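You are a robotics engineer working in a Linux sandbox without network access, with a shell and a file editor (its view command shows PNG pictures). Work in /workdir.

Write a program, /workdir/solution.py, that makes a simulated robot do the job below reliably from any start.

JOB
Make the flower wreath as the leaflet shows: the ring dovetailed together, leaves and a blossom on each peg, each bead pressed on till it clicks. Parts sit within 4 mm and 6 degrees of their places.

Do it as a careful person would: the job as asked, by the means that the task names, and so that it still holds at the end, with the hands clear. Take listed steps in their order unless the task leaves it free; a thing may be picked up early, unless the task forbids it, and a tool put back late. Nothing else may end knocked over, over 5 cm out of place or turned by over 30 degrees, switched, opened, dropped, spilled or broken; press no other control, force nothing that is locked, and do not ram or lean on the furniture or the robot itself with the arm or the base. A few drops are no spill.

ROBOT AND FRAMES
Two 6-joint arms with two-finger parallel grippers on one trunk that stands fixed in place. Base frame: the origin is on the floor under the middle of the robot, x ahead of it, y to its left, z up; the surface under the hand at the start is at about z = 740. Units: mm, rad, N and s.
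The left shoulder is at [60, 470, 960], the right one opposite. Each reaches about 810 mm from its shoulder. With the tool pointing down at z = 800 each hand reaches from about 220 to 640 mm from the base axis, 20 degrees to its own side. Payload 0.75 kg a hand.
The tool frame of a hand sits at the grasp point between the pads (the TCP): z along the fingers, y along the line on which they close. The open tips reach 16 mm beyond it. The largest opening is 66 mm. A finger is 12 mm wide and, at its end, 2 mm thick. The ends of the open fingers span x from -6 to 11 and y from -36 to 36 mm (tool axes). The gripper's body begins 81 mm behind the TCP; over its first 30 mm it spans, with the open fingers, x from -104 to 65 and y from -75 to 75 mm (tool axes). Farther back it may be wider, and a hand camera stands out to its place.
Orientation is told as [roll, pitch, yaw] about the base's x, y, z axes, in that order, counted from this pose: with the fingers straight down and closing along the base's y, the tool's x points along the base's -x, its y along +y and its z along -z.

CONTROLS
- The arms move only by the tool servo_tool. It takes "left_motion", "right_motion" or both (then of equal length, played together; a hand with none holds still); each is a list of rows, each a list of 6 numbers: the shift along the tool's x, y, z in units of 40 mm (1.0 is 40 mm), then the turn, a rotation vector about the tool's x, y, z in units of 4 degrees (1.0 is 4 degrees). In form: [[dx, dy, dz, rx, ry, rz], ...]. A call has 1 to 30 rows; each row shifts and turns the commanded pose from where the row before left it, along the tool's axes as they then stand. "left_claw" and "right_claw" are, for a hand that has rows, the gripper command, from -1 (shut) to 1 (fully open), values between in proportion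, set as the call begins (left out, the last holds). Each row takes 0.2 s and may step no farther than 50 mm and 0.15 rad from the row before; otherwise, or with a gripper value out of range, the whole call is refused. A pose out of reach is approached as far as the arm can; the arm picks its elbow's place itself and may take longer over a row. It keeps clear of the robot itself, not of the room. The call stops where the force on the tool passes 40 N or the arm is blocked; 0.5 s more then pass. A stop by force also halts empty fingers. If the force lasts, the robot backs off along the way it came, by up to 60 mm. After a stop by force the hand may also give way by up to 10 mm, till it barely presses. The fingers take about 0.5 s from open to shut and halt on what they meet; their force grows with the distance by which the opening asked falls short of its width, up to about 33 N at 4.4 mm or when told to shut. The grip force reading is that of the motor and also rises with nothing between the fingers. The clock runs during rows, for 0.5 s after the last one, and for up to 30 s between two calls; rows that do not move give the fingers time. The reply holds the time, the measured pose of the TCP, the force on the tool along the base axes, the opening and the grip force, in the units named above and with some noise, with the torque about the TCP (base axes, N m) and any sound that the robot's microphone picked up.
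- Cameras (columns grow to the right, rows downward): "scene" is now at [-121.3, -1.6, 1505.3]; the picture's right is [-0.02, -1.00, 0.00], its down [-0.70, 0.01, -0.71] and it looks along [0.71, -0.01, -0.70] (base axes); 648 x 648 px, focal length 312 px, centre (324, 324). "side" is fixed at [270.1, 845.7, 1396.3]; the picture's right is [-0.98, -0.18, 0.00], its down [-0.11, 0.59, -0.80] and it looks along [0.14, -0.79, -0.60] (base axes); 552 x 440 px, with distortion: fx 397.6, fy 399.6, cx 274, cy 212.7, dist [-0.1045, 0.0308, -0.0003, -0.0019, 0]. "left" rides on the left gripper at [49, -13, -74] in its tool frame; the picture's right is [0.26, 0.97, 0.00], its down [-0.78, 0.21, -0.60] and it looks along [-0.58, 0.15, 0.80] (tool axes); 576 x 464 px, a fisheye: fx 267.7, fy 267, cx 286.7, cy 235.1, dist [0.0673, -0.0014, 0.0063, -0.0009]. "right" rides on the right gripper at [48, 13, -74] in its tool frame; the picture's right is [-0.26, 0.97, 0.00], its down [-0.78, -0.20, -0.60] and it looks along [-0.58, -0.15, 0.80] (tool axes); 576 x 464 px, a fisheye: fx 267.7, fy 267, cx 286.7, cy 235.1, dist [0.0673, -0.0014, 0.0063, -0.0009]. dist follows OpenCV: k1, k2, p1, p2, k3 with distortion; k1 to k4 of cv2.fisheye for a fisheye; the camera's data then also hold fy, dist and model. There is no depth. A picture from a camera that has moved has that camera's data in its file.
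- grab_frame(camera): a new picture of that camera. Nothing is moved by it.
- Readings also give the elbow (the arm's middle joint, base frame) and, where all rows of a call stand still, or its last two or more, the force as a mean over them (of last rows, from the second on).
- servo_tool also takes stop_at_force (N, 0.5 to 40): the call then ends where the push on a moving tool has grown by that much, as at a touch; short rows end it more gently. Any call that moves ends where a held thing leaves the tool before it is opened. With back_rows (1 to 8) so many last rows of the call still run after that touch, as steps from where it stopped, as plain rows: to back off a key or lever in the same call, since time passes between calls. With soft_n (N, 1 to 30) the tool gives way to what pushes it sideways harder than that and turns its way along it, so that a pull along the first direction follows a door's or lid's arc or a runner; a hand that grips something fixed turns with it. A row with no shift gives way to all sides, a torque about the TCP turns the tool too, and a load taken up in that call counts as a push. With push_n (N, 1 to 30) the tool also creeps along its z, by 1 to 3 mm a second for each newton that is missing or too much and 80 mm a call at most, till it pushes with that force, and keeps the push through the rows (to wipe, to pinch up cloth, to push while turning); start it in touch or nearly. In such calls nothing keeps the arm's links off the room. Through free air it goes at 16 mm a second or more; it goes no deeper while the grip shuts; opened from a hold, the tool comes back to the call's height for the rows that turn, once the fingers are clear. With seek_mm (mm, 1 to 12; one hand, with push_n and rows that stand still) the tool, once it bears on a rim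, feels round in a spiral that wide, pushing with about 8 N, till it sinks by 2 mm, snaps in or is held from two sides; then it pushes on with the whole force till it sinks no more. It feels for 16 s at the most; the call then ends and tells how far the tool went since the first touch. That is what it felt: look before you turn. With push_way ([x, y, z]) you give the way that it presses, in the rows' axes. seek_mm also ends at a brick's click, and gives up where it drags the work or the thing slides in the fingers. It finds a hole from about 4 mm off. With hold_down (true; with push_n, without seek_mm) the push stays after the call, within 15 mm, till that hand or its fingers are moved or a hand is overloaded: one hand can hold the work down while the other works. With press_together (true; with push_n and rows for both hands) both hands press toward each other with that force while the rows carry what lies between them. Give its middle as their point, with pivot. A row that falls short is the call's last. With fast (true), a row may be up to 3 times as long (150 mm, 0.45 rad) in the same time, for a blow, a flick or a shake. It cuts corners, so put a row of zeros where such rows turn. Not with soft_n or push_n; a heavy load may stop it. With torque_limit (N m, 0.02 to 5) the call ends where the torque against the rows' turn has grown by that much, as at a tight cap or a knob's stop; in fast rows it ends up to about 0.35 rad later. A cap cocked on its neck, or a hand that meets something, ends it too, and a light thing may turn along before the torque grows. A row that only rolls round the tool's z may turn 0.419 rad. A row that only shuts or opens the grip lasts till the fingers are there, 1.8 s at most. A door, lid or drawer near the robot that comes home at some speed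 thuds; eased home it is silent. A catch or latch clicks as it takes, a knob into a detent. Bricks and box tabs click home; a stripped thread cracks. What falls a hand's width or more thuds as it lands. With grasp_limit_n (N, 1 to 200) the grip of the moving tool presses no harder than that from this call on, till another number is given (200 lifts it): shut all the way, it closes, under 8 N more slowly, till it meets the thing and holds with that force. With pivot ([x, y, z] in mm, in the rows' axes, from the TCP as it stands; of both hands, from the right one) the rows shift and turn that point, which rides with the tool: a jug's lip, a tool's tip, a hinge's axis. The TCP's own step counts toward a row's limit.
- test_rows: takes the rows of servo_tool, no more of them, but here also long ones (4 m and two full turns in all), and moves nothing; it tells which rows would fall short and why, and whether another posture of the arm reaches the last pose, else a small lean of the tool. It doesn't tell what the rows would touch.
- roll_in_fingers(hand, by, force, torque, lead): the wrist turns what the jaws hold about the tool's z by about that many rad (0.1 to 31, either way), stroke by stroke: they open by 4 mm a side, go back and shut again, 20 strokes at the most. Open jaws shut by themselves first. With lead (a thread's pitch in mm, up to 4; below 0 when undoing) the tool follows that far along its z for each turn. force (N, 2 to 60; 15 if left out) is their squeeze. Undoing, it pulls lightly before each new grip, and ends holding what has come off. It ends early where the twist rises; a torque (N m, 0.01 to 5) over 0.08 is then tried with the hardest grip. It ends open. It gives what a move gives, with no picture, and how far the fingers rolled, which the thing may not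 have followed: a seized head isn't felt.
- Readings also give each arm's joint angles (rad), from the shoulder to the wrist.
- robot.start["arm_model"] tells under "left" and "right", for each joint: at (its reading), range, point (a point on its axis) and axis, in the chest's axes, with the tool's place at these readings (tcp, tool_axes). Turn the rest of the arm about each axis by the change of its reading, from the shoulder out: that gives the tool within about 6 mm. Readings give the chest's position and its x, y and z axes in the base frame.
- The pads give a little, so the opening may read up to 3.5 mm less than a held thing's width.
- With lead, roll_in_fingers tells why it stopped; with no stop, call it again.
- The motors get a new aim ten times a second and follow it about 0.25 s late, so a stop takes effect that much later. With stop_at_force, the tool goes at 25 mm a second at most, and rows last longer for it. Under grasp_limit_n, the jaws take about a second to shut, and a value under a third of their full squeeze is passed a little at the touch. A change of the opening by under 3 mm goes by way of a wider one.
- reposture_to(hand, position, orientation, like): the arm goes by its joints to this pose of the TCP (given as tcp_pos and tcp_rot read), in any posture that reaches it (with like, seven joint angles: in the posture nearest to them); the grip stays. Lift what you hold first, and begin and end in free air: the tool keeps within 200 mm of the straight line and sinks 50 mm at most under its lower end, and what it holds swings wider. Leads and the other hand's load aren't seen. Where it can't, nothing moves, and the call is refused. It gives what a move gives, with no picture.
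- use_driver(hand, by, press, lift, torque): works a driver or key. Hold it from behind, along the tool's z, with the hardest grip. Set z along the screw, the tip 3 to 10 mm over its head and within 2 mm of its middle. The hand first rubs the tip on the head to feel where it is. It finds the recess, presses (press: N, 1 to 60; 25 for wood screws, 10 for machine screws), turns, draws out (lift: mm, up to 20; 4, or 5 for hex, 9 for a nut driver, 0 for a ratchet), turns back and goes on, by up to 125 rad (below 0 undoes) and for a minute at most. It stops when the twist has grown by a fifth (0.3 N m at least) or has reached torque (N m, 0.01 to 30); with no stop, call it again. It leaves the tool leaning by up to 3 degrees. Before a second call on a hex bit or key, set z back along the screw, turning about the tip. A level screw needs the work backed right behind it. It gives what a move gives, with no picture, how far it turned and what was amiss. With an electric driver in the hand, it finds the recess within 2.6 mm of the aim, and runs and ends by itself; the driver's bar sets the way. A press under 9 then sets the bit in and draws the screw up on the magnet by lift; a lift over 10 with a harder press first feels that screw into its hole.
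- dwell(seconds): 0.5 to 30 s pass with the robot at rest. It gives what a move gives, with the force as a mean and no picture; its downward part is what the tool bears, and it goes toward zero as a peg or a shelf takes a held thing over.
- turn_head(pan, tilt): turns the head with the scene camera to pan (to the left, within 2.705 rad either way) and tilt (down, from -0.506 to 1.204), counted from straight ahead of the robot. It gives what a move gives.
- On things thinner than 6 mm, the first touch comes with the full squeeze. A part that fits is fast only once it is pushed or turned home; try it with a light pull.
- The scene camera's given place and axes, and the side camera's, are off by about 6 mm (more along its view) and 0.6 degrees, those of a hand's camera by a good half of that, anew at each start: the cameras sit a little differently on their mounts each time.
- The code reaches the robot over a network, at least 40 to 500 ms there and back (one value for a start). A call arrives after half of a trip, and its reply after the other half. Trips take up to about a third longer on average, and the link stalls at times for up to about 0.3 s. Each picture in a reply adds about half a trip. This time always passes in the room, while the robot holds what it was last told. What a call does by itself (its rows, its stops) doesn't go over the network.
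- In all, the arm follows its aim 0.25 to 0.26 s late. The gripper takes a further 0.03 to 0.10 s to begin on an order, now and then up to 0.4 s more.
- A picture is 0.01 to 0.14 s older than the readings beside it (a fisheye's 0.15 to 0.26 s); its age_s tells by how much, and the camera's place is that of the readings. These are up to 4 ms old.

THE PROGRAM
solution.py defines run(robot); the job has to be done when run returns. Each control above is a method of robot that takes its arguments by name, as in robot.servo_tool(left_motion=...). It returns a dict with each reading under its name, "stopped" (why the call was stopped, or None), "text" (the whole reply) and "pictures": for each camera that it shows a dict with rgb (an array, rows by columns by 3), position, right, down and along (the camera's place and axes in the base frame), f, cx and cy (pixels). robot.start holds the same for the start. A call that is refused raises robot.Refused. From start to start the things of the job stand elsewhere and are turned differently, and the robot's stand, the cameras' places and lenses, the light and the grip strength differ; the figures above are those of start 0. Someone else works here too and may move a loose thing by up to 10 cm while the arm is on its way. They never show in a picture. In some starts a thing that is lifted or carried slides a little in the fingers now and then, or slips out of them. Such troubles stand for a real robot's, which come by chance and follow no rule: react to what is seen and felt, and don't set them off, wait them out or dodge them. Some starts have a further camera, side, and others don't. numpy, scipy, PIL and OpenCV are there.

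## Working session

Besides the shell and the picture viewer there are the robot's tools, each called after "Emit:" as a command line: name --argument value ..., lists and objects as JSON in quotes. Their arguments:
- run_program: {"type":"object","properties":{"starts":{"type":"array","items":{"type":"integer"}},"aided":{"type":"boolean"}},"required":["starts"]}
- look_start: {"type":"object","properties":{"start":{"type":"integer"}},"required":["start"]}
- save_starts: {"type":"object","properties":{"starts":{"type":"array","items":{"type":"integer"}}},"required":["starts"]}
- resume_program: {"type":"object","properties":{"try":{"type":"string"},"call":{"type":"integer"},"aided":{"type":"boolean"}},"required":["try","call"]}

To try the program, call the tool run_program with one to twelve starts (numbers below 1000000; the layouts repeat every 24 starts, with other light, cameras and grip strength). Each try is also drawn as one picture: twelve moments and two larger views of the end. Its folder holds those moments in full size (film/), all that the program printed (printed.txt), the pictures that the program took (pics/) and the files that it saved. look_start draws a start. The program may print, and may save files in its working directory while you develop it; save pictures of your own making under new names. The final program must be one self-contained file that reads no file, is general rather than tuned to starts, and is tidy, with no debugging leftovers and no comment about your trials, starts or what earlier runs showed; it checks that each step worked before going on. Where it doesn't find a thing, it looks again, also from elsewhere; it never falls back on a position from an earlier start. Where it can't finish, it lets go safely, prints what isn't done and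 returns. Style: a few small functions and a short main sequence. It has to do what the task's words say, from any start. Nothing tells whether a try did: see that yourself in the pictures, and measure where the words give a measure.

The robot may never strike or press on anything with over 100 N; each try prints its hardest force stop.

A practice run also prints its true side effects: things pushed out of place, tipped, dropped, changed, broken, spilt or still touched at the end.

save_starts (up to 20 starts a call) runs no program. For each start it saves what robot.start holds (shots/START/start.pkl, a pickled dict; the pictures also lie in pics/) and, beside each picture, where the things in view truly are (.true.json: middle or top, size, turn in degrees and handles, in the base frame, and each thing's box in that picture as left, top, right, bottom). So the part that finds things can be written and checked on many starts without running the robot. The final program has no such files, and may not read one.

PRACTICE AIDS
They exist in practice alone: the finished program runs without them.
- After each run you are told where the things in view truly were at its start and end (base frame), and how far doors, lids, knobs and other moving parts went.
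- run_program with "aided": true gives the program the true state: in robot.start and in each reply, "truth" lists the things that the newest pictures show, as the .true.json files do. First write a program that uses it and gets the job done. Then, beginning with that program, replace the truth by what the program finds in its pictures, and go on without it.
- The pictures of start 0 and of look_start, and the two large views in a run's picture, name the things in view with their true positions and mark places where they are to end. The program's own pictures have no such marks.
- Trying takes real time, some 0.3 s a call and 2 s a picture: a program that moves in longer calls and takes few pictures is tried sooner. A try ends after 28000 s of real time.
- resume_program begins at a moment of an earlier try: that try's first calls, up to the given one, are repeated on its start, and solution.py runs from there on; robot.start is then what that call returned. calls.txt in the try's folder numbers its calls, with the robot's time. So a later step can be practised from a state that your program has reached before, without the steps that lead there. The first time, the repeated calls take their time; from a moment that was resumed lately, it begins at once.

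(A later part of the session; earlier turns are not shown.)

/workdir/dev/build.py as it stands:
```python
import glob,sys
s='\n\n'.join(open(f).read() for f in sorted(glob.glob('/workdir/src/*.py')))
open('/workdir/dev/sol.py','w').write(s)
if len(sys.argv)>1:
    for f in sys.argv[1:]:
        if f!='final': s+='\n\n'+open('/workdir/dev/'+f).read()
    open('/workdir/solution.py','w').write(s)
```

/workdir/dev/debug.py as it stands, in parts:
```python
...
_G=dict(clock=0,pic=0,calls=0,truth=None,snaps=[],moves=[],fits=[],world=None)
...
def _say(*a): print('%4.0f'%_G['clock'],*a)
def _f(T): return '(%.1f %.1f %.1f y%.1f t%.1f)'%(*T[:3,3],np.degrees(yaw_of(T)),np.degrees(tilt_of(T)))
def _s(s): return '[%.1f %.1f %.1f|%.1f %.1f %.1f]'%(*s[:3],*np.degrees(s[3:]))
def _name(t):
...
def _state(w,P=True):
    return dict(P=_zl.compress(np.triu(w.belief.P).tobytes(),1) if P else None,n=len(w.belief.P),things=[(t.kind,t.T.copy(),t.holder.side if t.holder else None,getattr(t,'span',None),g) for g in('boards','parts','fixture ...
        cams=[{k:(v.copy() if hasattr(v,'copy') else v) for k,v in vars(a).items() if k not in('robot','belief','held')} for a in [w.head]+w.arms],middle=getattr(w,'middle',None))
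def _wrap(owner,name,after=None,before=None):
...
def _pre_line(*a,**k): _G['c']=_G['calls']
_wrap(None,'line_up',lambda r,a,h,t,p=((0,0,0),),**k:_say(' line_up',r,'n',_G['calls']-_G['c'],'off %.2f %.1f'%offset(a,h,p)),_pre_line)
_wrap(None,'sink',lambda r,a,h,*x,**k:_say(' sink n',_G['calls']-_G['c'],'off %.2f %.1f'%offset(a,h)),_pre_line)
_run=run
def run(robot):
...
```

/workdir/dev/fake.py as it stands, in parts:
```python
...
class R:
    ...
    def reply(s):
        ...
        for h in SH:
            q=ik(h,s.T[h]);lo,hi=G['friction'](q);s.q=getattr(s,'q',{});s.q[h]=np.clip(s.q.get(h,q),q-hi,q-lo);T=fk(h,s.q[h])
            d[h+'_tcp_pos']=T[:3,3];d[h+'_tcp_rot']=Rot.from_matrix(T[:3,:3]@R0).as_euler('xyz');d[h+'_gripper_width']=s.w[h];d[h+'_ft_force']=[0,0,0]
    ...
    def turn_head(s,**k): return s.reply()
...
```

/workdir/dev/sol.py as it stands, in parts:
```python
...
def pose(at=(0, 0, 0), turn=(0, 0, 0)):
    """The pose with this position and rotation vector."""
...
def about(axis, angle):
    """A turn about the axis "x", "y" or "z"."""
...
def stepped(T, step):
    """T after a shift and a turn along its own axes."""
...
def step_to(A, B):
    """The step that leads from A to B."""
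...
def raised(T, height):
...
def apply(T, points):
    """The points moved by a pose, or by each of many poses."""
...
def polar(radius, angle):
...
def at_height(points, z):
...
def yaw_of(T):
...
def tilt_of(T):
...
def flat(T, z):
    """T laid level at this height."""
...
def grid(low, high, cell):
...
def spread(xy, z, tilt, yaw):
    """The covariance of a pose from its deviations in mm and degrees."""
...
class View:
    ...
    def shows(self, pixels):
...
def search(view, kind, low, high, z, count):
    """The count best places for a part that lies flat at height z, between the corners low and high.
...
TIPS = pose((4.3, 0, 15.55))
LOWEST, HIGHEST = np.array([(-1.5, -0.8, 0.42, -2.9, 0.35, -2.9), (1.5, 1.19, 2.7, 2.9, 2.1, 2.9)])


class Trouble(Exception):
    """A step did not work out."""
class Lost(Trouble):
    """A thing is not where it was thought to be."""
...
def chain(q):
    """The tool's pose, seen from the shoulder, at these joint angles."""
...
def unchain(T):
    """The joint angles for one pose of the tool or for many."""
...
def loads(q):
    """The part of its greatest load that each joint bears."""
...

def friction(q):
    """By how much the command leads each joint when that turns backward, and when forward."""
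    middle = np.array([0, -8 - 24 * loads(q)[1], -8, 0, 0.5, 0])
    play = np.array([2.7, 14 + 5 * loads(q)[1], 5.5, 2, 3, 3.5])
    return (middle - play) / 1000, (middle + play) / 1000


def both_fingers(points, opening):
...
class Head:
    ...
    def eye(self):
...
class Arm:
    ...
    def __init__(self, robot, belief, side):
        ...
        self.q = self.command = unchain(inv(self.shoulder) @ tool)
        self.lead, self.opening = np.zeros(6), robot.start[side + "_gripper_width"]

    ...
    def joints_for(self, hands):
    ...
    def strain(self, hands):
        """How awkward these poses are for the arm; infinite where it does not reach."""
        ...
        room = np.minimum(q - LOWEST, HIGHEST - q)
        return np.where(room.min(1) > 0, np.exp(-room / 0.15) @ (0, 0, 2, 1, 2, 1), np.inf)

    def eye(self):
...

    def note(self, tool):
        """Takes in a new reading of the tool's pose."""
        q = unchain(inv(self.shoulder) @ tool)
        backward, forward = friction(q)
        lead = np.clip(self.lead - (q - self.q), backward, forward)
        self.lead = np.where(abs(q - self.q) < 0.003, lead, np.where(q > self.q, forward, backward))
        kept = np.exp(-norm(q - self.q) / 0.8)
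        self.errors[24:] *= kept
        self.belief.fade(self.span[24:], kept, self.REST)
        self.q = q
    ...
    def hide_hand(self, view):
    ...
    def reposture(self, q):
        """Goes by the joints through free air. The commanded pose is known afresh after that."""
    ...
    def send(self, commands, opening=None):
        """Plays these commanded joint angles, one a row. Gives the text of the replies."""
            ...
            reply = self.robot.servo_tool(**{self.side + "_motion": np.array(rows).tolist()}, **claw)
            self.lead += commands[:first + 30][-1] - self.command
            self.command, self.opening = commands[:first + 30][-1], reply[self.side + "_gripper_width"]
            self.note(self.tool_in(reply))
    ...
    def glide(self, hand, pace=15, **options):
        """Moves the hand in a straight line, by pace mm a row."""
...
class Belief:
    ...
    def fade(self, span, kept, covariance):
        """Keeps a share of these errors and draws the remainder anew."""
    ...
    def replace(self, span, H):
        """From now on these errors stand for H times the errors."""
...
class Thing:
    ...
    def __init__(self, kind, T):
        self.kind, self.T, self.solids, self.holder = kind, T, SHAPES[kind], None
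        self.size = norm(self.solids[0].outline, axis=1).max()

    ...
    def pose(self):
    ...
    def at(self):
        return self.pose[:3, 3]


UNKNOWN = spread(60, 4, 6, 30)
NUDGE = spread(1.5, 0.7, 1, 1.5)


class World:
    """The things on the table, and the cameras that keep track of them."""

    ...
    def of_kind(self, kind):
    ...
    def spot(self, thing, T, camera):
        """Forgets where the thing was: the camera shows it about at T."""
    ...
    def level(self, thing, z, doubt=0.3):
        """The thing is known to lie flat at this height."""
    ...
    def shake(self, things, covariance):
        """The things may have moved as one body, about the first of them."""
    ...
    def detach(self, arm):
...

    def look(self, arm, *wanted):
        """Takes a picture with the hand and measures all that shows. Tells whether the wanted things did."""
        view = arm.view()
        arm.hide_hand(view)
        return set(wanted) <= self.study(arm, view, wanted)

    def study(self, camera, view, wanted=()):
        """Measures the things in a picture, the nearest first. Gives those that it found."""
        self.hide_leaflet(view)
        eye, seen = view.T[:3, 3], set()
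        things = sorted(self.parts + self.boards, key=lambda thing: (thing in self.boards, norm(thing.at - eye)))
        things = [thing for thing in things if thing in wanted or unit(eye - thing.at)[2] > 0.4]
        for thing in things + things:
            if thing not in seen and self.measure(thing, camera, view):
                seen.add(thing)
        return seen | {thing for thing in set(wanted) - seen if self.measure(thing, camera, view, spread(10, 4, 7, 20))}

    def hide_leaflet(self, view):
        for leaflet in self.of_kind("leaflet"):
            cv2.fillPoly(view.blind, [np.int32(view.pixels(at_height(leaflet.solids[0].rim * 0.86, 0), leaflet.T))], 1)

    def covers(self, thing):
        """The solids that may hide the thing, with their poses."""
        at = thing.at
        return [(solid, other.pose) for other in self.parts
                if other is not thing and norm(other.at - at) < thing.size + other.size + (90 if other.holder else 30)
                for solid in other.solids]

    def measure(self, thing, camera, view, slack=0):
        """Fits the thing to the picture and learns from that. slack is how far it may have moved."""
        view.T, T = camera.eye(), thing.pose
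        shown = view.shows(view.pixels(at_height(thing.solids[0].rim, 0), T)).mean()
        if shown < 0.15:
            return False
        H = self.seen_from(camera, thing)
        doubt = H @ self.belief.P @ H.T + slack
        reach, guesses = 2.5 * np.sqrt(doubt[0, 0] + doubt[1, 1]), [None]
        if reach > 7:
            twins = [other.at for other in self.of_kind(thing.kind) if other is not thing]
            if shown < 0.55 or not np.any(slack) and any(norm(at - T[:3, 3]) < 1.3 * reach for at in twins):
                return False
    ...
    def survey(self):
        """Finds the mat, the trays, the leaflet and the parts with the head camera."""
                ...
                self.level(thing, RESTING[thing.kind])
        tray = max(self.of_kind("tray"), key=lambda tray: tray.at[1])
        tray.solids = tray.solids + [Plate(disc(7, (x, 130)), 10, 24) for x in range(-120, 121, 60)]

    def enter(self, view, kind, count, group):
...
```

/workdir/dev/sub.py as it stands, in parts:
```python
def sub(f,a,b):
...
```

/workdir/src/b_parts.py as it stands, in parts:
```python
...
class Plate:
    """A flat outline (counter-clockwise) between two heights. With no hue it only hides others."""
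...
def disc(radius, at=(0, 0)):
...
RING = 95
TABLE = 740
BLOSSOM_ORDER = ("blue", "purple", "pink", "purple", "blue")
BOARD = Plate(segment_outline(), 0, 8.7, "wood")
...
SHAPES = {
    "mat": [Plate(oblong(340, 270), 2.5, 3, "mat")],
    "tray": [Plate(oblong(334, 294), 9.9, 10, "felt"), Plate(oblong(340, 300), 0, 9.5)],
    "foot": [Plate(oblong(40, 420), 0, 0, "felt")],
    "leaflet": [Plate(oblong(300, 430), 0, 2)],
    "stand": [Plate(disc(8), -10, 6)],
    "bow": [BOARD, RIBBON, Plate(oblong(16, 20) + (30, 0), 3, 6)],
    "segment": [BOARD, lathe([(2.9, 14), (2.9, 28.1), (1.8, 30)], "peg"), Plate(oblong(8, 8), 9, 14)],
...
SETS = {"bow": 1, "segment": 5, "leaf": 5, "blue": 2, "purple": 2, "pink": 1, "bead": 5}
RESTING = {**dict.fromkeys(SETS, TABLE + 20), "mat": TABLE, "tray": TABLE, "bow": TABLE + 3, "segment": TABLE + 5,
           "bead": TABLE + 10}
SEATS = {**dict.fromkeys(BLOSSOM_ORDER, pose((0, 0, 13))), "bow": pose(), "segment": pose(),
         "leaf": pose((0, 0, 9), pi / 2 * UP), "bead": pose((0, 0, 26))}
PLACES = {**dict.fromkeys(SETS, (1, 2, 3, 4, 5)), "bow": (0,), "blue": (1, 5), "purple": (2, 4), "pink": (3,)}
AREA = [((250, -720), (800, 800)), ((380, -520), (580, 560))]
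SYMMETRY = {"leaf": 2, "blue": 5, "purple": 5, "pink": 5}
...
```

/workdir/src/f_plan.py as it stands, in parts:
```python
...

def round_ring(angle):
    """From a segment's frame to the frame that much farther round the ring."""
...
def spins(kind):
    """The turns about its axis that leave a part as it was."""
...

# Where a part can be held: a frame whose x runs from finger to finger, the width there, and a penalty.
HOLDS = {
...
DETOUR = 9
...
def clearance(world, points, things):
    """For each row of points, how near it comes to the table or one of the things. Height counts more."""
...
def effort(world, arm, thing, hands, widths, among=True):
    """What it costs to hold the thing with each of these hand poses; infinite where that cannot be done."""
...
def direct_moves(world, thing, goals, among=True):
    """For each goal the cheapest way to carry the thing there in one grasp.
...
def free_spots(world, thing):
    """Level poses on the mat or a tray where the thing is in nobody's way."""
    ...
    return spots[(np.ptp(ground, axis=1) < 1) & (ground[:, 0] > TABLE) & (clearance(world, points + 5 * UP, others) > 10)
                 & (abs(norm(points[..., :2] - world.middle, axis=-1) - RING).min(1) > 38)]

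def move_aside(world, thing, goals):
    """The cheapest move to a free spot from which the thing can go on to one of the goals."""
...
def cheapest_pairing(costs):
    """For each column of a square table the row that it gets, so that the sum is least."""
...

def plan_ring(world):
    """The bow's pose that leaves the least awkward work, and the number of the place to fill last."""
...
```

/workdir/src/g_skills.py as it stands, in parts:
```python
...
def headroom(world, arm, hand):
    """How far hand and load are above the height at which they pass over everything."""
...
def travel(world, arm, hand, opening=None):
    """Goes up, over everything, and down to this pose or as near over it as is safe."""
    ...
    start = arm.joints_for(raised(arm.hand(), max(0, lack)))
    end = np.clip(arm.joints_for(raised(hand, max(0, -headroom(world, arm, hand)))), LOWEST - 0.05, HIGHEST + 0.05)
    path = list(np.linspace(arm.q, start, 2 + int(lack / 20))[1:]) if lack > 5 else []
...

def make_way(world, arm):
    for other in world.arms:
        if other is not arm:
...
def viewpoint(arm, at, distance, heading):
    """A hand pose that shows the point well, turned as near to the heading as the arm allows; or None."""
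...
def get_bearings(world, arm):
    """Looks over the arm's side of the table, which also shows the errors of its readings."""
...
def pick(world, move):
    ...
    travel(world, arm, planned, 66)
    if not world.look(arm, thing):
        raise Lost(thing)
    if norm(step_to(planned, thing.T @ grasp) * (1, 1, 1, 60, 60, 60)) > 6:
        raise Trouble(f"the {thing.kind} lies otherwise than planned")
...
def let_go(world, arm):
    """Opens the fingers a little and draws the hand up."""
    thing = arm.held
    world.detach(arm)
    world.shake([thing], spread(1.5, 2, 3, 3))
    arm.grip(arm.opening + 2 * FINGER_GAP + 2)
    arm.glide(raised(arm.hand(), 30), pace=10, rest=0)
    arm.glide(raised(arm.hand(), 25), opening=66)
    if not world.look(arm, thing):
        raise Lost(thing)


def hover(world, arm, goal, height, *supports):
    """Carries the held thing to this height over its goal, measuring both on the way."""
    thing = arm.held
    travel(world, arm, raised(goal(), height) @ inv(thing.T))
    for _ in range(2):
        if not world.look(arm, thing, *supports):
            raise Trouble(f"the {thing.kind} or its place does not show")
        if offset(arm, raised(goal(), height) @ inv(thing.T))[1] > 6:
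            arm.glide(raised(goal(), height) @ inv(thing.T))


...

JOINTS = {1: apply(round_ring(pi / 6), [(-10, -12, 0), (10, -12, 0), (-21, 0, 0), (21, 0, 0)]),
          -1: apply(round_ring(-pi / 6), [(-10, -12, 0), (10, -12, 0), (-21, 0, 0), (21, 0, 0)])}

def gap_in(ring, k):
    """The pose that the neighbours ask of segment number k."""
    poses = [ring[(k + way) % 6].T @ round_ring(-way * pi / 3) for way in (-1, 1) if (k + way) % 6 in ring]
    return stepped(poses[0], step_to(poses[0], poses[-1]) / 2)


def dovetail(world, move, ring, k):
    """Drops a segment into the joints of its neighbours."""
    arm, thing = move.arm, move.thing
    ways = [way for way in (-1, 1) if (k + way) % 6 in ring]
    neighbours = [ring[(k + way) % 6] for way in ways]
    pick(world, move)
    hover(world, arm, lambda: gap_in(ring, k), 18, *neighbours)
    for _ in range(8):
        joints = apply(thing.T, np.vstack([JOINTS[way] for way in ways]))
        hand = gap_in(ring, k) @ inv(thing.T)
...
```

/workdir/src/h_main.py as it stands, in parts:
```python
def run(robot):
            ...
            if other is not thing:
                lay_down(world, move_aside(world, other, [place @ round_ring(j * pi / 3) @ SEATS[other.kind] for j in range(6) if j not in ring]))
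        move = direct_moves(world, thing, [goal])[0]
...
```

```bash
cd /workdir && cat >> dev/sub.py <<'E'
def redef(f,name,new):
    """replaces a def (top level or method) by new text"""
    import glob,ast
    f=glob.glob('/workdir/src/'+f+'*.py')[0];L=open(f).read().split('\n')
    n=[x for x in ast.walk(ast.parse('\n'.join(L))) if isinstance(x,(ast.FunctionDef,ast.ClassDef)) and x.name==name];assert len(n)==1,(name,len(n))
    a,b=n[0].lineno-1,n[0].end_lineno
    if not new.strip():
        while b<len(L) and not L[b].strip(): b+=1
    L[a:b]=new.strip('\n').split('\n') if new.strip() else [];open(f,'w').write('\n'.join(L).rstrip('\n')+'\n')
E
cat > dev/e1.py <<'E'
from sub import *
redef('d','friction','''
def friction(q):
    """By how much the command leads each joint when that turns backward, and when forward."""
    middle = np.array([0, -16 - 16 * loads(q)[1], -4, -0.5, 0, 0])
    play = np.array([2.9, 16 + 5 * loads(q)[1], 6, 2.3, 3.7, 3.4])
    return np.array([middle - play, middle + play]) / 1000
''')
redef('d','note','''
    def note(self, tool):
        """Takes in a new reading of the tool's pose."""
        q = unchain(inv(self.shoulder) @ tool)
        kept = np.exp(-norm(q - self.q) / 0.8)
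        self.errors[24:] *= kept
        self.belief.fade(self.span[24:], kept, self.REST)
        self.q = q
''')
sub('d','self.lead, self.opening = np.zeros(6), ','self.trim, self.opening = np.zeros((2, 6)), ')
sub('d','''            self.lead += commands[:first + 30][-1] - self.command
''','')
redef('d','follow','''
    def follow(self, path, opening=None, rest=2, free=True):
        """Goes through these joint readings, with the command ahead of each joint by its friction.

        What a move through free air falls short by goes into the friction's trim.
        """
        rows, reached = [self.command], self.q
        for q in np.clip(path, LOWEST - SPARE, HIGHEST + SPARE):
            backward, forward = friction(q) + self.trim
            way = np.tanh((q - reached) / 0.0007)
            command = q + (forward + backward + way * (forward - backward)) / 2
            step = step_to(chain(rows[-1]), chain(command))
            count = 1 + int(max(norm(step[:3]) / 45, norm(step[3:]) / 0.135))
            rows.extend(np.linspace(rows[-1], command, count + 1)[1:])
            reached = np.clip(reached, command - forward, command - backward)
        text = self.send(rows[1:] + rows[-1:] * rest, opening)
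        if free:
            self.trim += (0.15 + np.outer((-0.05, 0.05), way)) * (abs(way) > 0.9) * np.clip(q - self.q, -0.006, 0.006)
            self.trim -= 0.02 * (self.trim - self.trim.mean(0))
        return text
''')
sub('d','''(1.5, 1.19, 2.7, 2.9, 2.1, 2.9)])
''','''(1.5, 1.19, 2.7, 2.9, 2.1, 2.9)])
SPARE = np.array([0.3, 0.3, 0.12, 0.13, 0.08, 0.13]) * (1, 0.11, 1, 1, 1, 1)
'''.replace('np.array([0.3, 0.3, 0.12, 0.13, 0.08, 0.13]) * (1, 0.11, 1, 1, 1, 1)','np.array([0.3, 0.03, 0.12, 0.13, 0.08, 0.13])'))
sub('d','''        return np.where(room.min(1) > 0, np.exp(-room / 0.15) @ (0, 0, 2, 1, 2, 1), np.inf)''','''        nearness = np.exp(-room.clip(0) / (0.1, 0.05, 0.3, 0.15, 0.15, 0.15))
        return np.where(room.min(1) > 0, nearness @ (1, 2, 5, 1, 2, 1), np.inf)''')
sub('g','''    end = np.clip(arm.joints_for(raised(hand, max(0, -headroom(world, arm, hand)))), LOWEST - 0.05, HIGHEST + 0.05)''','''    end = np.clip(arm.joints_for(raised(hand, max(0, -headroom(world, arm, hand)))), LOWEST - SPARE, HIGHEST + SPARE)''')
redef('g','line_up','''
def line_up(arm, hand, tolerance, points=((0, 0, 0),), free=True):
    """Comes down toward the pose in small steps, until the points are within the tolerance sideways."""
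    lead = np.zeros(3)
    for turn in range(9):
        beside, above = offset(arm, hand, points)
        if beside < tolerance * (1 + turn / 12) and -1.5 < above < 2.5:
            break
        if turn > 1 or turn and not free:
            lead += 0.5 * (apply(hand, points) - apply(arm.hand(), points)).mean(0).clip(-2, 2) * (1, 1, 0)
        arm.glide(pose(lead) @ raised(hand, 0.4 * above if above > -1.5 else 2), pace=6, rest=1, free=free)
    return pose(lead)
''')
redef('g','sink','''
def sink(arm, hand, slack=0.6, press=3):
    """Lowers the hand to the pose, aiming up to press mm deeper if it stays short. Gives the height left."""
    for extra in np.arange(0, press + 0.1, 1.5):
        arm.glide(raised(hand, -extra), pace=8, free=False)
        if offset(arm, hand)[1] < slack:
            break
    return offset(arm, hand)[1]
''')
redef('g','hover','''
def hover(world, arm, goal, height, *supports):
    """Carries the held thing to this height over its goal, measuring both on the way."""
    thing = arm.held
    travel(world, arm, raised(goal(), height) @ inv(thing.T))
    world.shake([thing], spread(0.5, 0.5, 1, 1))
    world.expect(arm, thing, *supports)
    arm.glide(raised(goal(), height) @ inv(thing.T))
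    world.look(arm, thing)
''')
s=open('src/g_skills.py').read()
s=s.replace('''    if not world.look(arm, thing):
        raise Lost(thing)
''','''    world.expect(arm, thing)
''')
s=s[:s.index('JOINTS = ')]+'''def engage(world, arm, seat, entry, tolerance, points=((0, 0, 0),), free=True):
    """Gets these points of the held thing into what takes them, entry mm over their seat."""
    thing = arm.held
    for turn in range(12):
        held = apply(thing.T, points)
        hand = pose(at_height(polar(tolerance * np.sqrt(max(0, turn - 1) / 2), 2.4 * turn), 0)) @ seat() @ inv(thing.T)
        lead = line_up(arm, raised(hand, entry + 3), tolerance, held, free)
        sink(arm, lead @ raised(hand, entry - 3.5), 1.3, 1.5)
        world.jolt()
        world.look(arm, thing)
        beside, above = offset(arm, seat() @ inv(thing.T), held)
        if above < entry - 1.4 and beside < 3 * tolerance + 0.5:
            return
        arm.glide(raised(arm.hand(), max(3, entry + 5 - above)), free=False)
        world.look(arm, thing)
    raise Trouble(f"the {thing.kind} does not go in")


JOINTS = {way: apply(round_ring(way * pi / 6), [(-8, -6, 0), (8, -6, 0)]) for way in (-1, 1)}


def dovetail(world, arm, k):
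    """Drops a segment into the joints of its neighbours, one after the other."""
    thing, ring = arm.held, world.ring()
    ways = [way for way in (-1, 1) if (k + way) % 6 in ring]

    def seat(way, pitch):
        asked = flat(ring[(k + way) % 6].T @ round_ring(-way * pi / 3), MAT)
        T = gap_in(ring, k) @ about("x", -way * pitch)
        return pose((apply(asked, JOINTS[way]) - apply(T, JOINTS[way])).mean(0)) @ T

    pitch = 0.07 * (len(ways) - 1)
    hover(world, arm, lambda: seat(ways[0], pitch), 18, *(ring[(k + way) % 6] for way in ways))
    engage(world, arm, lambda: seat(ways[0], pitch), 9, 0.5, JOINTS[ways[0]])
    for way in ways[1:]:
        engage(world, arm, lambda: seat(way, -pitch), 9, 0.5, JOINTS[way], free=False)
    sink(arm, gap_in(ring, k) @ inv(thing.T), 1.2)


def thread(world, arm, k, spin):
    """Slips a leaf spray or a blossom over a peg."""
    thing, segment = arm.held, world.ring()[k]
    seat = lambda: flat(segment.T, MAT) @ spin
    entry = PEG_TOP - spin[2, 3]
    hover(world, arm, seat, entry + 8, segment)
    engage(world, arm, seat, entry - 1, 0.9)
    if thing.kind == "leaf":
        engage(world, arm, seat, 4, 0.6, free=False)
    sink(arm, seat() @ inv(thing.T), 1.5)
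'''
open('src/g_skills.py','w').write(s)
sub('b','''TABLE = 740
''','''TABLE, MAT, PEG_TOP = 740, 743, 30
''')
sub('b','"bow": TABLE + 3,','"bow": MAT,')
redef('e','look','''
    def look(self, arm, *wanted):
        """Takes a picture with the hand and measures all that shows. Gives the wanted things that did not."""
        view = arm.view()
        arm.hide_hand(view)
        seen = self.study(arm, view, wanted)
        return [thing for thing in wanted if thing not in seen]

    def expect(self, arm, *wanted):
        for thing in self.look(arm, *wanted):
            raise Lost(thing)

    def ring(self):
        """The segments that are joined to the bow, by their numbers round the ring."""
        bow, mat = self.of_kind("bow")[0], self.of_kind("mat")[0]
        middle = apply(inv(mat.T) @ bow.pose, (-RING, 0, 0))
        if bow.holder or mat.solids[0].beside(middle[None] * 2.2 + np.sign(middle) * (0, 60, 0))[0] > 0 or not bow.sits(flat(bow.T, MAT)):
            return {}
        ring = {0: bow}
        for way, k in itertools.product((1, -1), range(1, 6)):
            before = ring.get(way * (k - 1) % 6)
            for segment in self.of_kind("segment"):
                if before and segment.sits(flat(before.T @ round_ring(way * pi / 3), MAT)):
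                    ring[way * k % 6] = segment
        return ring

    def wreath(self):
        """The parts that sit in their places, by kind and number."""
        return {(thing.kind, k): thing for k, segment in self.ring().items() for thing in self.parts
                if k in PLACES[thing.kind] and thing.sits(segment.T @ SEATS[thing.kind])}

    def jolt(self):
        """A touch may have shifted the wreath, each of its parts, and what the hands hold."""
        parts = list(self.wreath().values())
        if parts:
            self.shake(parts, spread(0.6, 0, 0, 0.4))
        for thing in parts:
            self.shake([thing], spread(0.3, 0.03, 0.03, 0.4))
        for arm in self.arms:
            if arm.held:
                self.shake([arm.held], spread(0.2, 0.3, 1, 0.3))
''')
sub('e','''        return self.pose[:3, 3]
''','''        return self.pose[:3, 3]

    def sits(self, seat):
        """Whether it lies loose in this place."""
        off = inv(seat) @ self.T
        period = 2 * pi / len(spins(self.kind))
        twist = abs((yaw_of(off) + period / 2) % period - period / 2) * (self.kind != "bead")
        return not self.holder and norm(off[:2, 3]) < 3 and abs(off[2, 3]) < 2 and max(tilt_of(off), twist) < 0.08
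''')
f=open('src/f_plan.py').read()
a=f.index('def round_ring');b=f.index('# Where a part can be held')
open('src/f_plan.py','w').write(f[:a]+f[b:]+'''

def gap_in(ring, k):
    """The pose that the neighbours ask of segment number k."""
    poses = [ring[(k + way) % 6].T @ round_ring(-way * pi / 3) for way in (-1, 1) if (k + way) % 6 in ring]
    return flat(stepped(poses[0], step_to(poses[0], poses[-1]) / 2), MAT)


def in_the_way(world, kind, goal, things):
    """Those of the things that lie on this place or where the fingers need room."""
    solid = SHAPES[kind][0]
    margin = solid.rim + 10 * solid.ways[:, [1, 0]] * (1, -1)
    points = apply(flat(goal, MAT), at_height(np.vstack([margin, solid.rim, solid.rim / 2]), 2))[None]
    return [thing for thing in things if clearance(world, points, [thing])[0] < 7]
''')
open('src/b_parts.py','a').write('\n\n'+f[a:b].rstrip()+'\n')
sub('f','TABLE + 3','MAT')
open('src/h_main.py','w').write('''# ------------------------------------------------------------------------------ the job

def seek(world, thing, camera, view, low, high):
    """Searches a picture for a lost thing. Tells whether there is a place where it may lie."""
    world.hide_leaflet(view)
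    twins = [other.at for other in world.of_kind(thing.kind) if other is not thing]
    z = TABLE + 7 - thing.solids[0].low
    for score, T in search(view, thing.kind, low, high, z, SETS[thing.kind]):
        if score > (0.15 if thing.kind == "bow" else 0.33) and all(norm(at[:2] - T[:2, 3]) > 14 + thing.size / 5 for at in twins):
            world.spot(thing, T, camera)
            return True
    return False


def inspect(world, at, distance, heading=0.0):
    """Brings the nearer hand's camera over a point. Gives that arm."""
    arm = min(world.arms, key=lambda arm: norm(at - arm.shoulder[:3, 3]) + 100 * arm.parked)
    hand = viewpoint(arm, at, distance, heading)
    if hand is None:
        raise Trouble("a part lies out of reach")
    make_way(world, arm)
    travel(world, arm, hand, 66)
    return arm


def find_again(world, thing):
    """Looks for a lost thing round where it was, then with the head, then with the hands all over the table."""
    sweep = list(at_height(grid((400, -480), (600, 560), 200).reshape(-1, 2), TABLE))
    last = np.r_[thing.at[:2], TABLE]
    for turn, at in enumerate([last, None, last, *sorted(sweep, key=lambda at: norm(at - last))]):
        if at is None:
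            make_way(world, None)
            found = seek(world, thing, world.head, world.head.view(), *AREA[0])
        else:
            arm = inspect(world, at, 130, turn)
            view = arm.view()
            arm.hide_hand(view)
            if thing in world.study(arm, view, [thing]):
                return
            found = seek(world, thing, arm, view, at[:2] - 160, at[:2] + 160)
        if found and not world.look(inspect(world, thing.at, 80, turn), thing):
            return
    raise Trouble(f"a {thing.kind} is nowhere to be seen")


def recover(world, trouble):
    """Gets the hands free and clear after a mishap, and finds what has gone astray."""
    lost = [trouble.thing] if isinstance(trouble, Lost) else []
    for arm in world.arms:
        thing = arm.held
        if not arm.parked:
            travel(world, arm, arm.hand())
            arm.reposture(arm.joints_for(raised(arm.hand(), 30)))
        if thing and arm.opening > 3:
            set_down(world, arm, nearest_spot(world, arm))
        elif thing:
            world.detach(arm)
            world.spot(thing, flat(thing.T, TABLE + 7 - thing.solids[0].low), arm)
            lost.append(thing)
    for thing in set(lost):
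        find_again(world, thing)


def advance(world, kind, k, bow):
    """Does the next thing toward getting a part of this kind into place number k."""
    ring = world.ring()
    goal = bow if kind == "bow" else gap_in(ring, k) if kind == "segment" else flat(ring[k].T, MAT) @ SEATS[kind]
    wreath = world.wreath() if k else {}
    loose = [thing for thing in world.parts if thing not in wreath.values()]
    blockers = in_the_way(world, kind, goal, loose)
    places = lambda kind: {j: (ring[0].T if k else bow) @ round_ring(j * pi / 3) @ SEATS[kind]
                           for j in PLACES[kind] if (kind, j) not in wreath}
    thing = choose(world, [thing for thing in loose if thing.kind == kind], places(kind), k, blockers)
    for other in blockers:
        if other is not thing:
            return lay_down(world, move_aside(world, other, list(places(other.kind).values())))
    move = direct_moves(world, thing, [goal])[0]
    if move.cost > DETOUR * (1 + thing.detours):
        thing.detours += 1
        return lay_down(world, move_aside(world, thing, [goal]))
    pick(world, move)
    if kind == "bow":
        return set_down(world, move.arm, goal)
    if kind == "segment":
        dovetail(world, move.arm, k)
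    else:
        thread(world, move.arm, k, SEATS[kind] @ inv(goal) @ move.goal)
    let_go(world, move.arm)


def steps_left(world, bow, last):
    """The places that are still empty, in the leaflet's order."""
    steps = [("bow", 0)] + [("segment", k) for k in (*range(1, last), *range(5, last - 1, -1))]
    steps += [(kind, k) for layer in (["leaf"] * 5, BLOSSOM_ORDER) for k, kind in enumerate(layer, 1)]
    wreath = world.wreath()
    if len(wreath) == 1 and norm(step_to(bow, wreath["bow", 0].T) * (1, 1, 1, RING, RING, RING)) > 15:
        return steps
    return [step for step in steps if step not in wreath]


def run(robot):
    world = World(robot)
    make_way(world, None)
    robot.turn_head(pan=0.1, tilt=0.5)
    world.survey()
    for arm in world.arms[::-1]:
        get_bearings(world, arm)
    world.mark_stands()
    bow, last = plan_ring(world)
    tries, trouble = collections.Counter(), None
    while (steps := steps_left(world, bow, last)) and tries[steps[0]] < 8:
        tries[steps[0]] += 1
        try:
            if trouble:
                recover(world, trouble)
            else:
                advance(world, *steps[0], bow)
            trouble = None
        except Trouble as mishap:
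            trouble = mishap
    make_way(world, None)
''')
redef('g','lay_down','''
def set_down(world, arm, goal):
    """Puts the held thing on a free spot."""
    thing = arm.held
    travel(world, arm, goal @ inv(thing.T))
    world.look(arm, thing)
    arm.glide(raised(goal, 12) @ inv(thing.T))
    world.look(arm, thing)
    line_up(arm, raised(goal, 5) @ inv(thing.T), 2.5)
    sink(arm, goal @ inv(thing.T))
    let_go(world, arm)


def lay_down(world, move):
    pick(world, move)
    set_down(world, move.arm, move.goal)
''')
sub('g','''    thing = arm.held
    world.detach(arm)
''','''    thing = arm.held
    world.jolt()
    world.detach(arm)
''')
sub('g','''    arm.glide(raised(arm.hand(), 25), opening=66)
    world.expect(arm, thing)
''','''    arm.glide(raised(arm.hand(), 25), opening=66)
    world.expect(arm, thing)
    ground = world.ground(thing.at[None])[0]
    if thing.solids[0] is BOARD and thing.sits(flat(thing.T, ground)) and tilt_of(thing.T) < 0.02:
        world.level(thing, ground)
''')
sub('g','''    make_way(world, arm)
    planned =''','''    if not np.isfinite(move.cost):
        raise Trouble(f"no hand can get at a {thing.kind}")
    make_way(world, arm)
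    planned =''')
sub('e','''        self.size = ''','''        self.detours = 0
        self.size = ''')
sub('e','''        tray = max(self.of_kind("tray"), key=lambda tray: tray.at[1])
        tray.solids = tray.solids + [Plate(disc(7, (x, 130)), 10, 24) for x in range(-120, 121, 60)]
''','''
    def mark_stands(self):
        """Adds to the trays the stands under the felt parts and the row of stands for the beads."""
        for tray in self.of_kind("tray"):
            places = [apply(inv(tray.T), thing.at)[:2] for thing in self.parts if thing.kind in SYMMETRY]
            places += [(x, 124) for x in range(-120, 121, 60) if tray.at[1] > self.boards[0].at[1]]
            tray.solids = tray.solids + [Plate(disc(7, at), 10, 24) for at in places if abs(at[1]) < 150]
''')
sub('b','''    "stand": [Plate(disc(8), -10, 6)],
''','')
sub('f','''def plan_ring''','''def choose(world, things, places, k, blockers):
    """The one of these like things that should go to place k, when the others go to the other places."""
    costs = np.array([[min(move.cost, DETOUR) - (j == k) * (6 * (thing in blockers) - norm(thing.at[:2] - world.middle) / 200)
                       for j, move in zip(places, direct_moves(world, thing, list(places.values()), False))]
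                      for thing in things])
    return things[cheapest_pairing(costs)[list(places).index(k)]]


def nearest_spot(world, arm):
    """A free spot for what the arm holds, which it reaches with little effort."""
    thing = arm.held
    spots = (free_spots(world, thing)[:, None] @ spins(thing.kind)).reshape(-1, 4, 4)
    costs = arm.strain(spots @ inv(thing.T)) + norm(spots[:, :3, 3] - thing.at, axis=1) / 100
    some = np.argsort(costs)[:60]
    return spots[some[np.argmin(costs[some] + effort(world, arm, thing, raised(spots[some], 2) @ inv(thing.T), arm.opening))]]


def plan_ring''')
sub('f','''(abs(norm(points[..., :2] - world.middle, axis=-1) - RING).min(1) > 38)''','''(norm(points[..., :2] - world.middle, axis=-1).min(1) > RING + 38)''')
sub('dev/debug.py',"""_wrap(None,'line_up',lambda r,a,h,t,p=((0,0,0),),**k:_say(' line_up',r,""","""_wrap(None,'line_up',lambda r,a,h,t,p=((0,0,0),),*x,**k:_say(' line_up',""")
sub('dev/debug.py',"""_run=run""","""_wrap(None,'advance',None,lambda w,kind,k,b:_say('STEP',kind,k))
def _pre_rec(w,t):
    _say('TROUBLE',t,[l.strip().split(', ')[-1] for l in _tb.format_tb(t.__traceback__) for l in l.split('\\n')[:1] if not l.endswith('in h')][1:]);_G['troubles']=_G.get('troubles',0)+1
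    if _G['troubles']>_MAXT: raise RuntimeError('too many troubles')
_MAXT=4
_wrap(None,'recover',None,_pre_rec)
_wrap(None,'engage',lambda *a,**k:(_G.update(eng=None),_say(' ENGAGED')),lambda w,a,seat,entry,tol,p=((0,0,0),),**k:_G.update(eng=(a,seat,p)))
def _post_look(r,w,arm,*x):
    if _G.get('eng') and arm.held:
        a,seat,p=_G['eng'];D=inv(seat())@a.held.pose;_say('   rel',_s(np.r_[(apply(D,p)-p).mean(0),step_to(np.eye(4),D)[3:]]),'j3 %.2f'%a.q[2])
_wrap(World,'look',_post_look)
def _post_go(r,w,arm):
    t=_G['go'];ring=w.ring();c=[(norm(s[:3]),k,s) for k,g in ring.items() if g is not t for sp in spins(t.kind) for S in ([round_ring(pi/3),round_ring(-pi/3)] if t.kind=='segment' else [SEATS[t.kind]]) for s in [step_to(g.T@S@sp,t.T)] if abs(s[5])<pi/len(spins(t.kind))+.01 and norm(s[:3])<20]
    _say('PUT',_name(t),_f(t.T),*['%d%s'%(k,_s(s)) for _,k,s in c])
_wrap(None,'let_go',_post_go,lambda w,a:_G.update(go=a.held,eng=None))
_run=run""")
sub('dev/debug.py',"getattr(t,'span',None),g)","getattr(t,'span',None),g,{k:v for k,v in vars(t).items() if k not in('T','solids','holder','span','views')})")
E
python3 dev/e1.py && python3 dev/build.py debug.py && cat dev/fake.py && time python3 dev/fake.py 3; grep -v "look#\|line_up\|sink\|rel\|grip" log.txt | tail -n 30 | cut -c1-180
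```

```text
# dry run with a perfect arm and no pictures: finds coding errors and plan failures
import sys,pickle,numpy as np
G={};exec(compile(open('/workdir/solution.py').read(),'/workdir/solution.py','exec'),G)
from kin import *
o=pickle.load(open(f'/workdir/runs/008_start{sys.argv[1]}/log.pkl','rb'))
class R:
    class Refused(Exception): pass
    def __init__(s): s.start=o[0];s.T={h:readT(o[0],h) for h in SH};s.w={h:66 for h in SH};s.t=0
    def reply(s):
        d=dict(stopped=None,text='clock',clock=s.t)
        for h in SH:
            q=ik(h,s.T[h]);lo,hi=G['friction'](q);s.q=getattr(s,'q',{});s.q[h]=np.clip(s.q.get(h,q),q-hi,q-lo);T=fk(h,s.q[h])
            d[h+'_tcp_pos']=T[:3,3];d[h+'_tcp_rot']=Rot.from_matrix(T[:3,:3]@R0).as_euler('xyz');d[h+'_gripper_width']=s.w[h];d[h+'_ft_force']=[0,0,0]
        return d
    def turn_head(s,**k): return s.reply()
    def dwell(s,**k): return s.reply()
    def reposture_to(s,hand,position,orientation,like): s.T[hand]=T_(Rof(orientation),position);s.t+=1;return s.reply()
    def servo_tool(s,**k):
        for h in SH:
            for r in k.get(h+'_motion',[]):
                r=np.array(r);assert np.linalg.norm(r[:3])*40<50 and np.radians(np.linalg.norm(r[3:])*4)<.15,r
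                s.T[h]=s.T[h]@T_(Rot.from_rotvec(np.radians(4*r[3:])).as_matrix(),40*r[:3]);s.t+=.2
            if h+'_claw' in k: s.w[h]=33*(1+k[h+'_claw']) or W[0]-2
        s.t+=.7;return s.reply()
    def grab_frame(s,camera):
        if camera=='scene': return o[8]
        p=dict(o[0]['pictures'][camera]);C=readT(s.reply(),camera)@np.linalg.inv(readT(o[0],camera))@G['camera_pose'](p)
        p.update(position=C[:3,3],right=C[:3,0],down=C[:3,1],along=C[:3,2]);return dict(pictures={camera:p},text='')
W=[0]
G['World'].study=lambda w,c,v,wanted=():set(w.parts)
G['World'].felt_colour=lambda w,v:np.array([.03,-.02])
G['Arm'].find_fingers=lambda a,v:True
G['_wrap'](None,'pick',None,lambda w,m:W.__setitem__(0,m.width))
import os;os.chdir('/workdir/tmp');G['run'](R())
   4 survey bo00.28 se40.50 mat (492.0 20.0 740.0 y0.0 t0.0)
Traceback (most recent call last):
  File "/workdir/solution.py", line 1512, in run
    try: _run(_Robot(robot))
         ~~~~^^^^^^^^^^^^^^^
  File "/workdir/solution.py", line 1426, in run
    get_bearings(world, arm)
    ~~~~~~~~~~~~^^^^^^^^^^^^
  File "/workdir/solution.py", line 1156, in get_bearings
    travel(world, arm, viewpoint(arm, landmark.at, 170, heading), 66)
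    ~~~~~~^^^^^^^^^^^^^^^^^^^^^^^^^^^^^^^^^^^^^^^^^^^^^^^^^^^^^^^^^^^
  File "/workdir/solution.py", line 1121, in travel
    arm.follow(path, opening, rest=3)
    ~~~~~~~~~~^^^^^^^^^^^^^^^^^^^^^^^
  File "/workdir/solution.py", line 1472, in h
    if before: before(*a,**k)
               ~~~~~~^^^^^^^^
  File "/workdir/solution.py", line 1486, in _pre_follow
    def _pre_follow(a,path,*x,**k): _G['mv']=dict(side=a.side,q0=a.q.copy(),c0=a.command.copy(),lead0=a.lead.copy(),goal=path[-1].copy(),n=len(path),t=_G['clock'])
                                                                                                      ^^^^^^
AttributeError: 'Arm' object has no attribute 'lead'

   4 END calls 6 pics 1 cpu 2
real	0m1.543s
user	0m1.513s
sys	0m0.226s
```

```bash
cd /workdir && sed -i 's/lead0=a.lead.copy()/trim=a.trim.copy()/' dev/debug.py && python3 dev/build.py debug.py && for s in 3 0; do time python3 dev/fake.py $s; grep "PICK\|TROU\|Err\|END\|line 1\|ring" log.txt | tail -n 30 | cut -c1-150; done
```

```text
  59 ring (534.3 59.5 743.0 y30.0 t0.0) 2 errors [array([0., 0., 0., 0., 0., 0.]), array([0., 0., 0., 0., 0., 0.])]
  59 PICK call 33 se1 left cost 2.6 w42 (572.5 27.0 745.0 y0.0 t0.0) lean 30 at [-6.9 35.6  4.2] to (536.0 348.0 750.0 y-30.0 t0.0)
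  90 PICK call 54 bo0 left cost 4.0 w42 (457.0 -39.0 743.0 y90.0 t0.0) lean 37 at [ -2.1 -19.8   4.5] to (534.3 59.5 743.0 y30.0 t0.0)
 139 PICK call 78 se2 left cost 8.6 w6 (437.5 178.5 745.0 y-52.5 t0.0) lean 11 at [ 0.   0.  16.5] to (452.0 107.0 743.0 y90.0 t0.0)
 176 PICK call 103 se4 left cost 9.3 w6 (601.0 181.5 745.0 y67.5 t0.0) lean 21 at [ 0.   0.  16.9] to (536.0 228.0 750.0 y60.0 t0.0)
 215 PICK call 126 se0 left cost 8.4 w6 (410.5 289.5 745.0 y90.0 t0.0) lean 11 at [ 0.   0.  16.5] to (416.0 228.0 750.0 y60.0 t0.0)
 245 PICK call 148 se3 left cost 8.8 w6 (634.0 489.0 745.0 y90.0 t0.0) lean 21 at [ 0.   0.  16.9] to (416.0 300.0 750.0 y-90.0 t0.0)
 287 PICK call 171 se4 left cost 12.0 w6 (536.1 228.0 750.0 y60.0 t0.0) lean 37 at [ 0.   0.  17.5] to (534.2 -35.6 743.0 y-30.0 t0.0)
 313 PICK call 193 se1 left cost 3.5 w42 (536.1 348.1 750.0 y-30.0 t0.0) lean 30 at [ -6.9 -35.6   4.2] to (452.0 -83.2 743.0 y-90.0 t0.0)
 341 PICK call 215 se0 left cost 1.7 w42 (416.0 228.0 750.0 y60.0 t0.0) lean 11 at [ -6.9 -35.6   3.5] to (369.6 -35.7 743.0 y-150.0 t0.0)
 376 PICK call 238 se3 left cost 0.9 w42 (415.6 299.8 750.0 y-90.0 t0.0) lean 11 at [0.  0.  3.5] to (369.5 59.6 743.0 y150.0 t0.0)
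 407 PICK call 263 le3 left cost 1.1 w20 (403.0 370.5 760.0 y-0.0 t0.0) lean 11 at [-0.8  0.   1. ] to (451.5 107.0 752.0 y-180.0 t0.0)
 445 PICK call 290 le2 right cost 2.4 w44 (508.0 -229.5 760.0 y90.0 t0.0) lean -11 at [-26.2   0.    1. ] to (369.5 59.7 752.0 y60.0 t0.0)
 485 PICK call 319 le1 right cost 0.9 w20 (428.5 -229.5 760.0 y90.0 t0.0) lean 11 at [-0.8  0.   1. ] to (369.6 -35.2 752.0 y-60.0 t0.0)
 517 PICK call 345 le0 right cost 1.2 w20 (347.5 -231.0 760.0 y90.0 t0.0) lean 11 at [-0.8  0.   1. ] to (451.4 -83.2 752.0 y180.0 t0.0)
 548 PICK call 370 le4 right cost 2.7 w44 (589.0 -228.0 760.0 y90.0 t0.0) lean 21 at [-25.6  -0.    1.4] to (533.9 -35.6 752.0 y60.0 t0.0)
 590 PICK call 399 bl0 right cost 8.1 w50 (364.0 -345.0 760.0 y45.0 t0.0) lean 37 at [-1.5  3.1  1.2] to (451.5 107.0 756.0 y-126.0 t0.0)
 628 PICK call 423 pu1 right cost 2.4 w50 (574.0 -343.5 760.0 y45.0 t0.0) lean -22 at [ 2.5 -1.5  0.6] to (369.5 59.7 756.0 y150.0 t0.0)
 661 PICK call 447 pi0 right cost 0.6 w50 (469.0 -343.5 760.0 y67.5 t0.0) lean 11 at [-2.5 -0.9  0.2] to (369.6 -35.2 756.0 y-6.0 t0.0)
 688 PICK call 469 pu0 right cost 0.8 w50 (419.5 -424.5 760.0 y22.5 t0.0) lean 21 at [-0.6  2.8  0.6] to (451.4 -83.2 756.0 y-162.0 t0.0)
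 723 PICK call 492 bl1 right cost 2.2 w50 (520.0 -423.0 760.0 y22.5 t0.0) lean 30 at [2.5 2.  0.9] to (533.9 -35.6 756.0 y-30.0 t0.0)
 771 END calls 519 pics 134 cpu 8
  72 ring (533.6 -67.5 743.0 y10.0 t0.0) 1 errors [array([0., 0., 0., 0., 0., 0.]), array([0., 0., 0., 0., 0., 0.])]
  72 PICK call 35 se2 left cost 3.6 w42 (479.5 -112.5 745.0 y30.0 t0.0) lean 37 at [-6.9 35.6  4.5] to (512.0 156.0 750.0 y90.0 t0.0)
 103 PICK call 56 bo0 right cost 2.5 w42 (605.5 -138.0 743.0 y-0.0 t0.0) lean 21 at [ -6.9 -35.6   3.9] to (533.6 -67.5 743.0 y10.0 t0.0)
 139 PICK call 80 se1 left cost 8.5 w6 (389.5 106.5 745.0 y142.5 t0.0) lean 11 at [ 0.   0.  16.5] to (392.0 132.0 750.0 y-30.0 t0.0)
 185 PICK call 106 se0 right cost 1.2 w42 (332.5 -124.5 745.0 y7.5 t0.0) lean 0 at [0. 0. 3.] to (500.5 -157.0 743.0 y-50.0 t0.0)
 221 PICK call 131 se1 right cost 2.6 w42 (391.7 131.7 750.0 y-30.0 t0.0) lean 30 at [ -6.9 -35.6   4.2] to (407.0 -173.5 743.0 y-110.0 t0.0)
 254 PICK call 154 se3 left cost 8.5 w6 (544.0 271.5 745.0 y-75.0 t0.0) lean 11 at [ 0.   0.  16.5] to (392.0 156.0 750.0 y-30.0 t0.0)
 291 PICK call 178 se3 left cost 1.9 w42 (392.0 156.0 750.0 y-30.0 t0.0) lean 21 at [ -1.7 -18.1   3.9] to (345.9 -100.8 743.0 y-170.0 t0.0)
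 321 PICK call 201 be0 right cost 1.1 w16 (437.5 13.5 750.0 y0.0 t0.0) lean 21 at [-0.   0.  -0.6] to (344.0 -204.0 750.0 y180.0 t0.0)
 365 PICK call 227 be1 left cost 0.6 w16 (355.0 9.0 750.0 y0.0 t0.0) lean 11 at [-0.  0. -1.] to (344.0 156.0 757.0 y-120.0 t0.0)
 404 PICK call 252 se2 left cost 3.0 w42 (511.9 156.1 750.0 y90.0 t0.0) lean 11 at [-6.9 35.6  3.5] to (378.4 -11.5 743.0 y130.0 t0.0)
 431 PICK call 275 se4 left cost 1.9 w42 (383.5 402.0 745.0 y-165.0 t0.0) lean 21 at [0.  0.  3.9] to (471.9 5.0 743.0 y70.0 t0.0)
 464 PICK call 299 le1 left cost 1.8 w20 (400.0 258.0 760.0 y0.0 t0.0) lean 21 at [-1.4  0.   1.4] to (471.9 5.1 752.0 y160.0 t0.0)
 510 PICK call 327 le2 right cost 1.5 w20 (461.5 -313.5 760.0 y90.0 t0.0) lean -11 at [-0.8  0.   1. ] to (378.5 -11.5 752.0 y-140.0 t0.0)
 554 PICK call 357 le0 right cost 1.2 w20 (382.0 -313.5 760.0 y90.0 t0.0) lean 11 at [-0.8  0.   1. ] to (345.9 -100.8 752.0 y100.0 t0.0)
 584 PICK call 383 le3 right cost 0.7 w20 (541.0 -313.5 760.0 y90.0 t0.0) lean 11 at [ 0.8 -0.   1. ] to (406.8 -173.7 752.0 y160.0 t0.0)
 622 PICK call 410 le4 right cost 2.6 w20 (622.0 -315.0 760.0 y90.0 t0.0) lean -11 at [0.8 0.  1. ] to (500.6 -157.0 752.0 y40.0 t0.0)
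 653 PICK call 435 bl0 right cost 4.7 w50 (395.5 -429.0 760.0 y45.0 t0.0) lean 21 at [-0.6  2.8  0.6] to (471.9 5.1 756.0 y-146.0 t0.0)
 681 PICK call 457 pu1 right cost 1.4 w50 (607.0 -430.5 760.0 y45.0 t0.0) lean -11 at [1.5 2.1 0.2] to (378.5 -11.5 756.0 y58.0 t0.0)
 714 PICK call 480 pi0 right cost 0.4 w50 (500.5 -427.5 760.0 y67.5 t0.0) lean 11 at [0.  2.6 0.2] to (345.9 -100.8 756.0 y118.0 t0.0)
 740 PICK call 501 pu0 right cost 0.5 w50 (451.0 -508.5 760.0 y15.0 t0.0) lean 11 at [ 0.  -2.6  0.2] to (406.8 -173.7 756.0 y-38.0 t0.0)
 767 PICK call 522 bl1 right cost 1.1 w50 (551.5 -510.0 760.0 y22.5 t0.0) lean 0 at [-2.   1.5 -0.3] to (500.6 -157.0 756.0 y166.0 t0.0)
 802 END calls 547 pics 139 cpu 12
real	0m7.670s
user	0m7.695s
sys	0m0.296s

real	0m10.894s
user	0m10.738s
sys	0m0.977s
```

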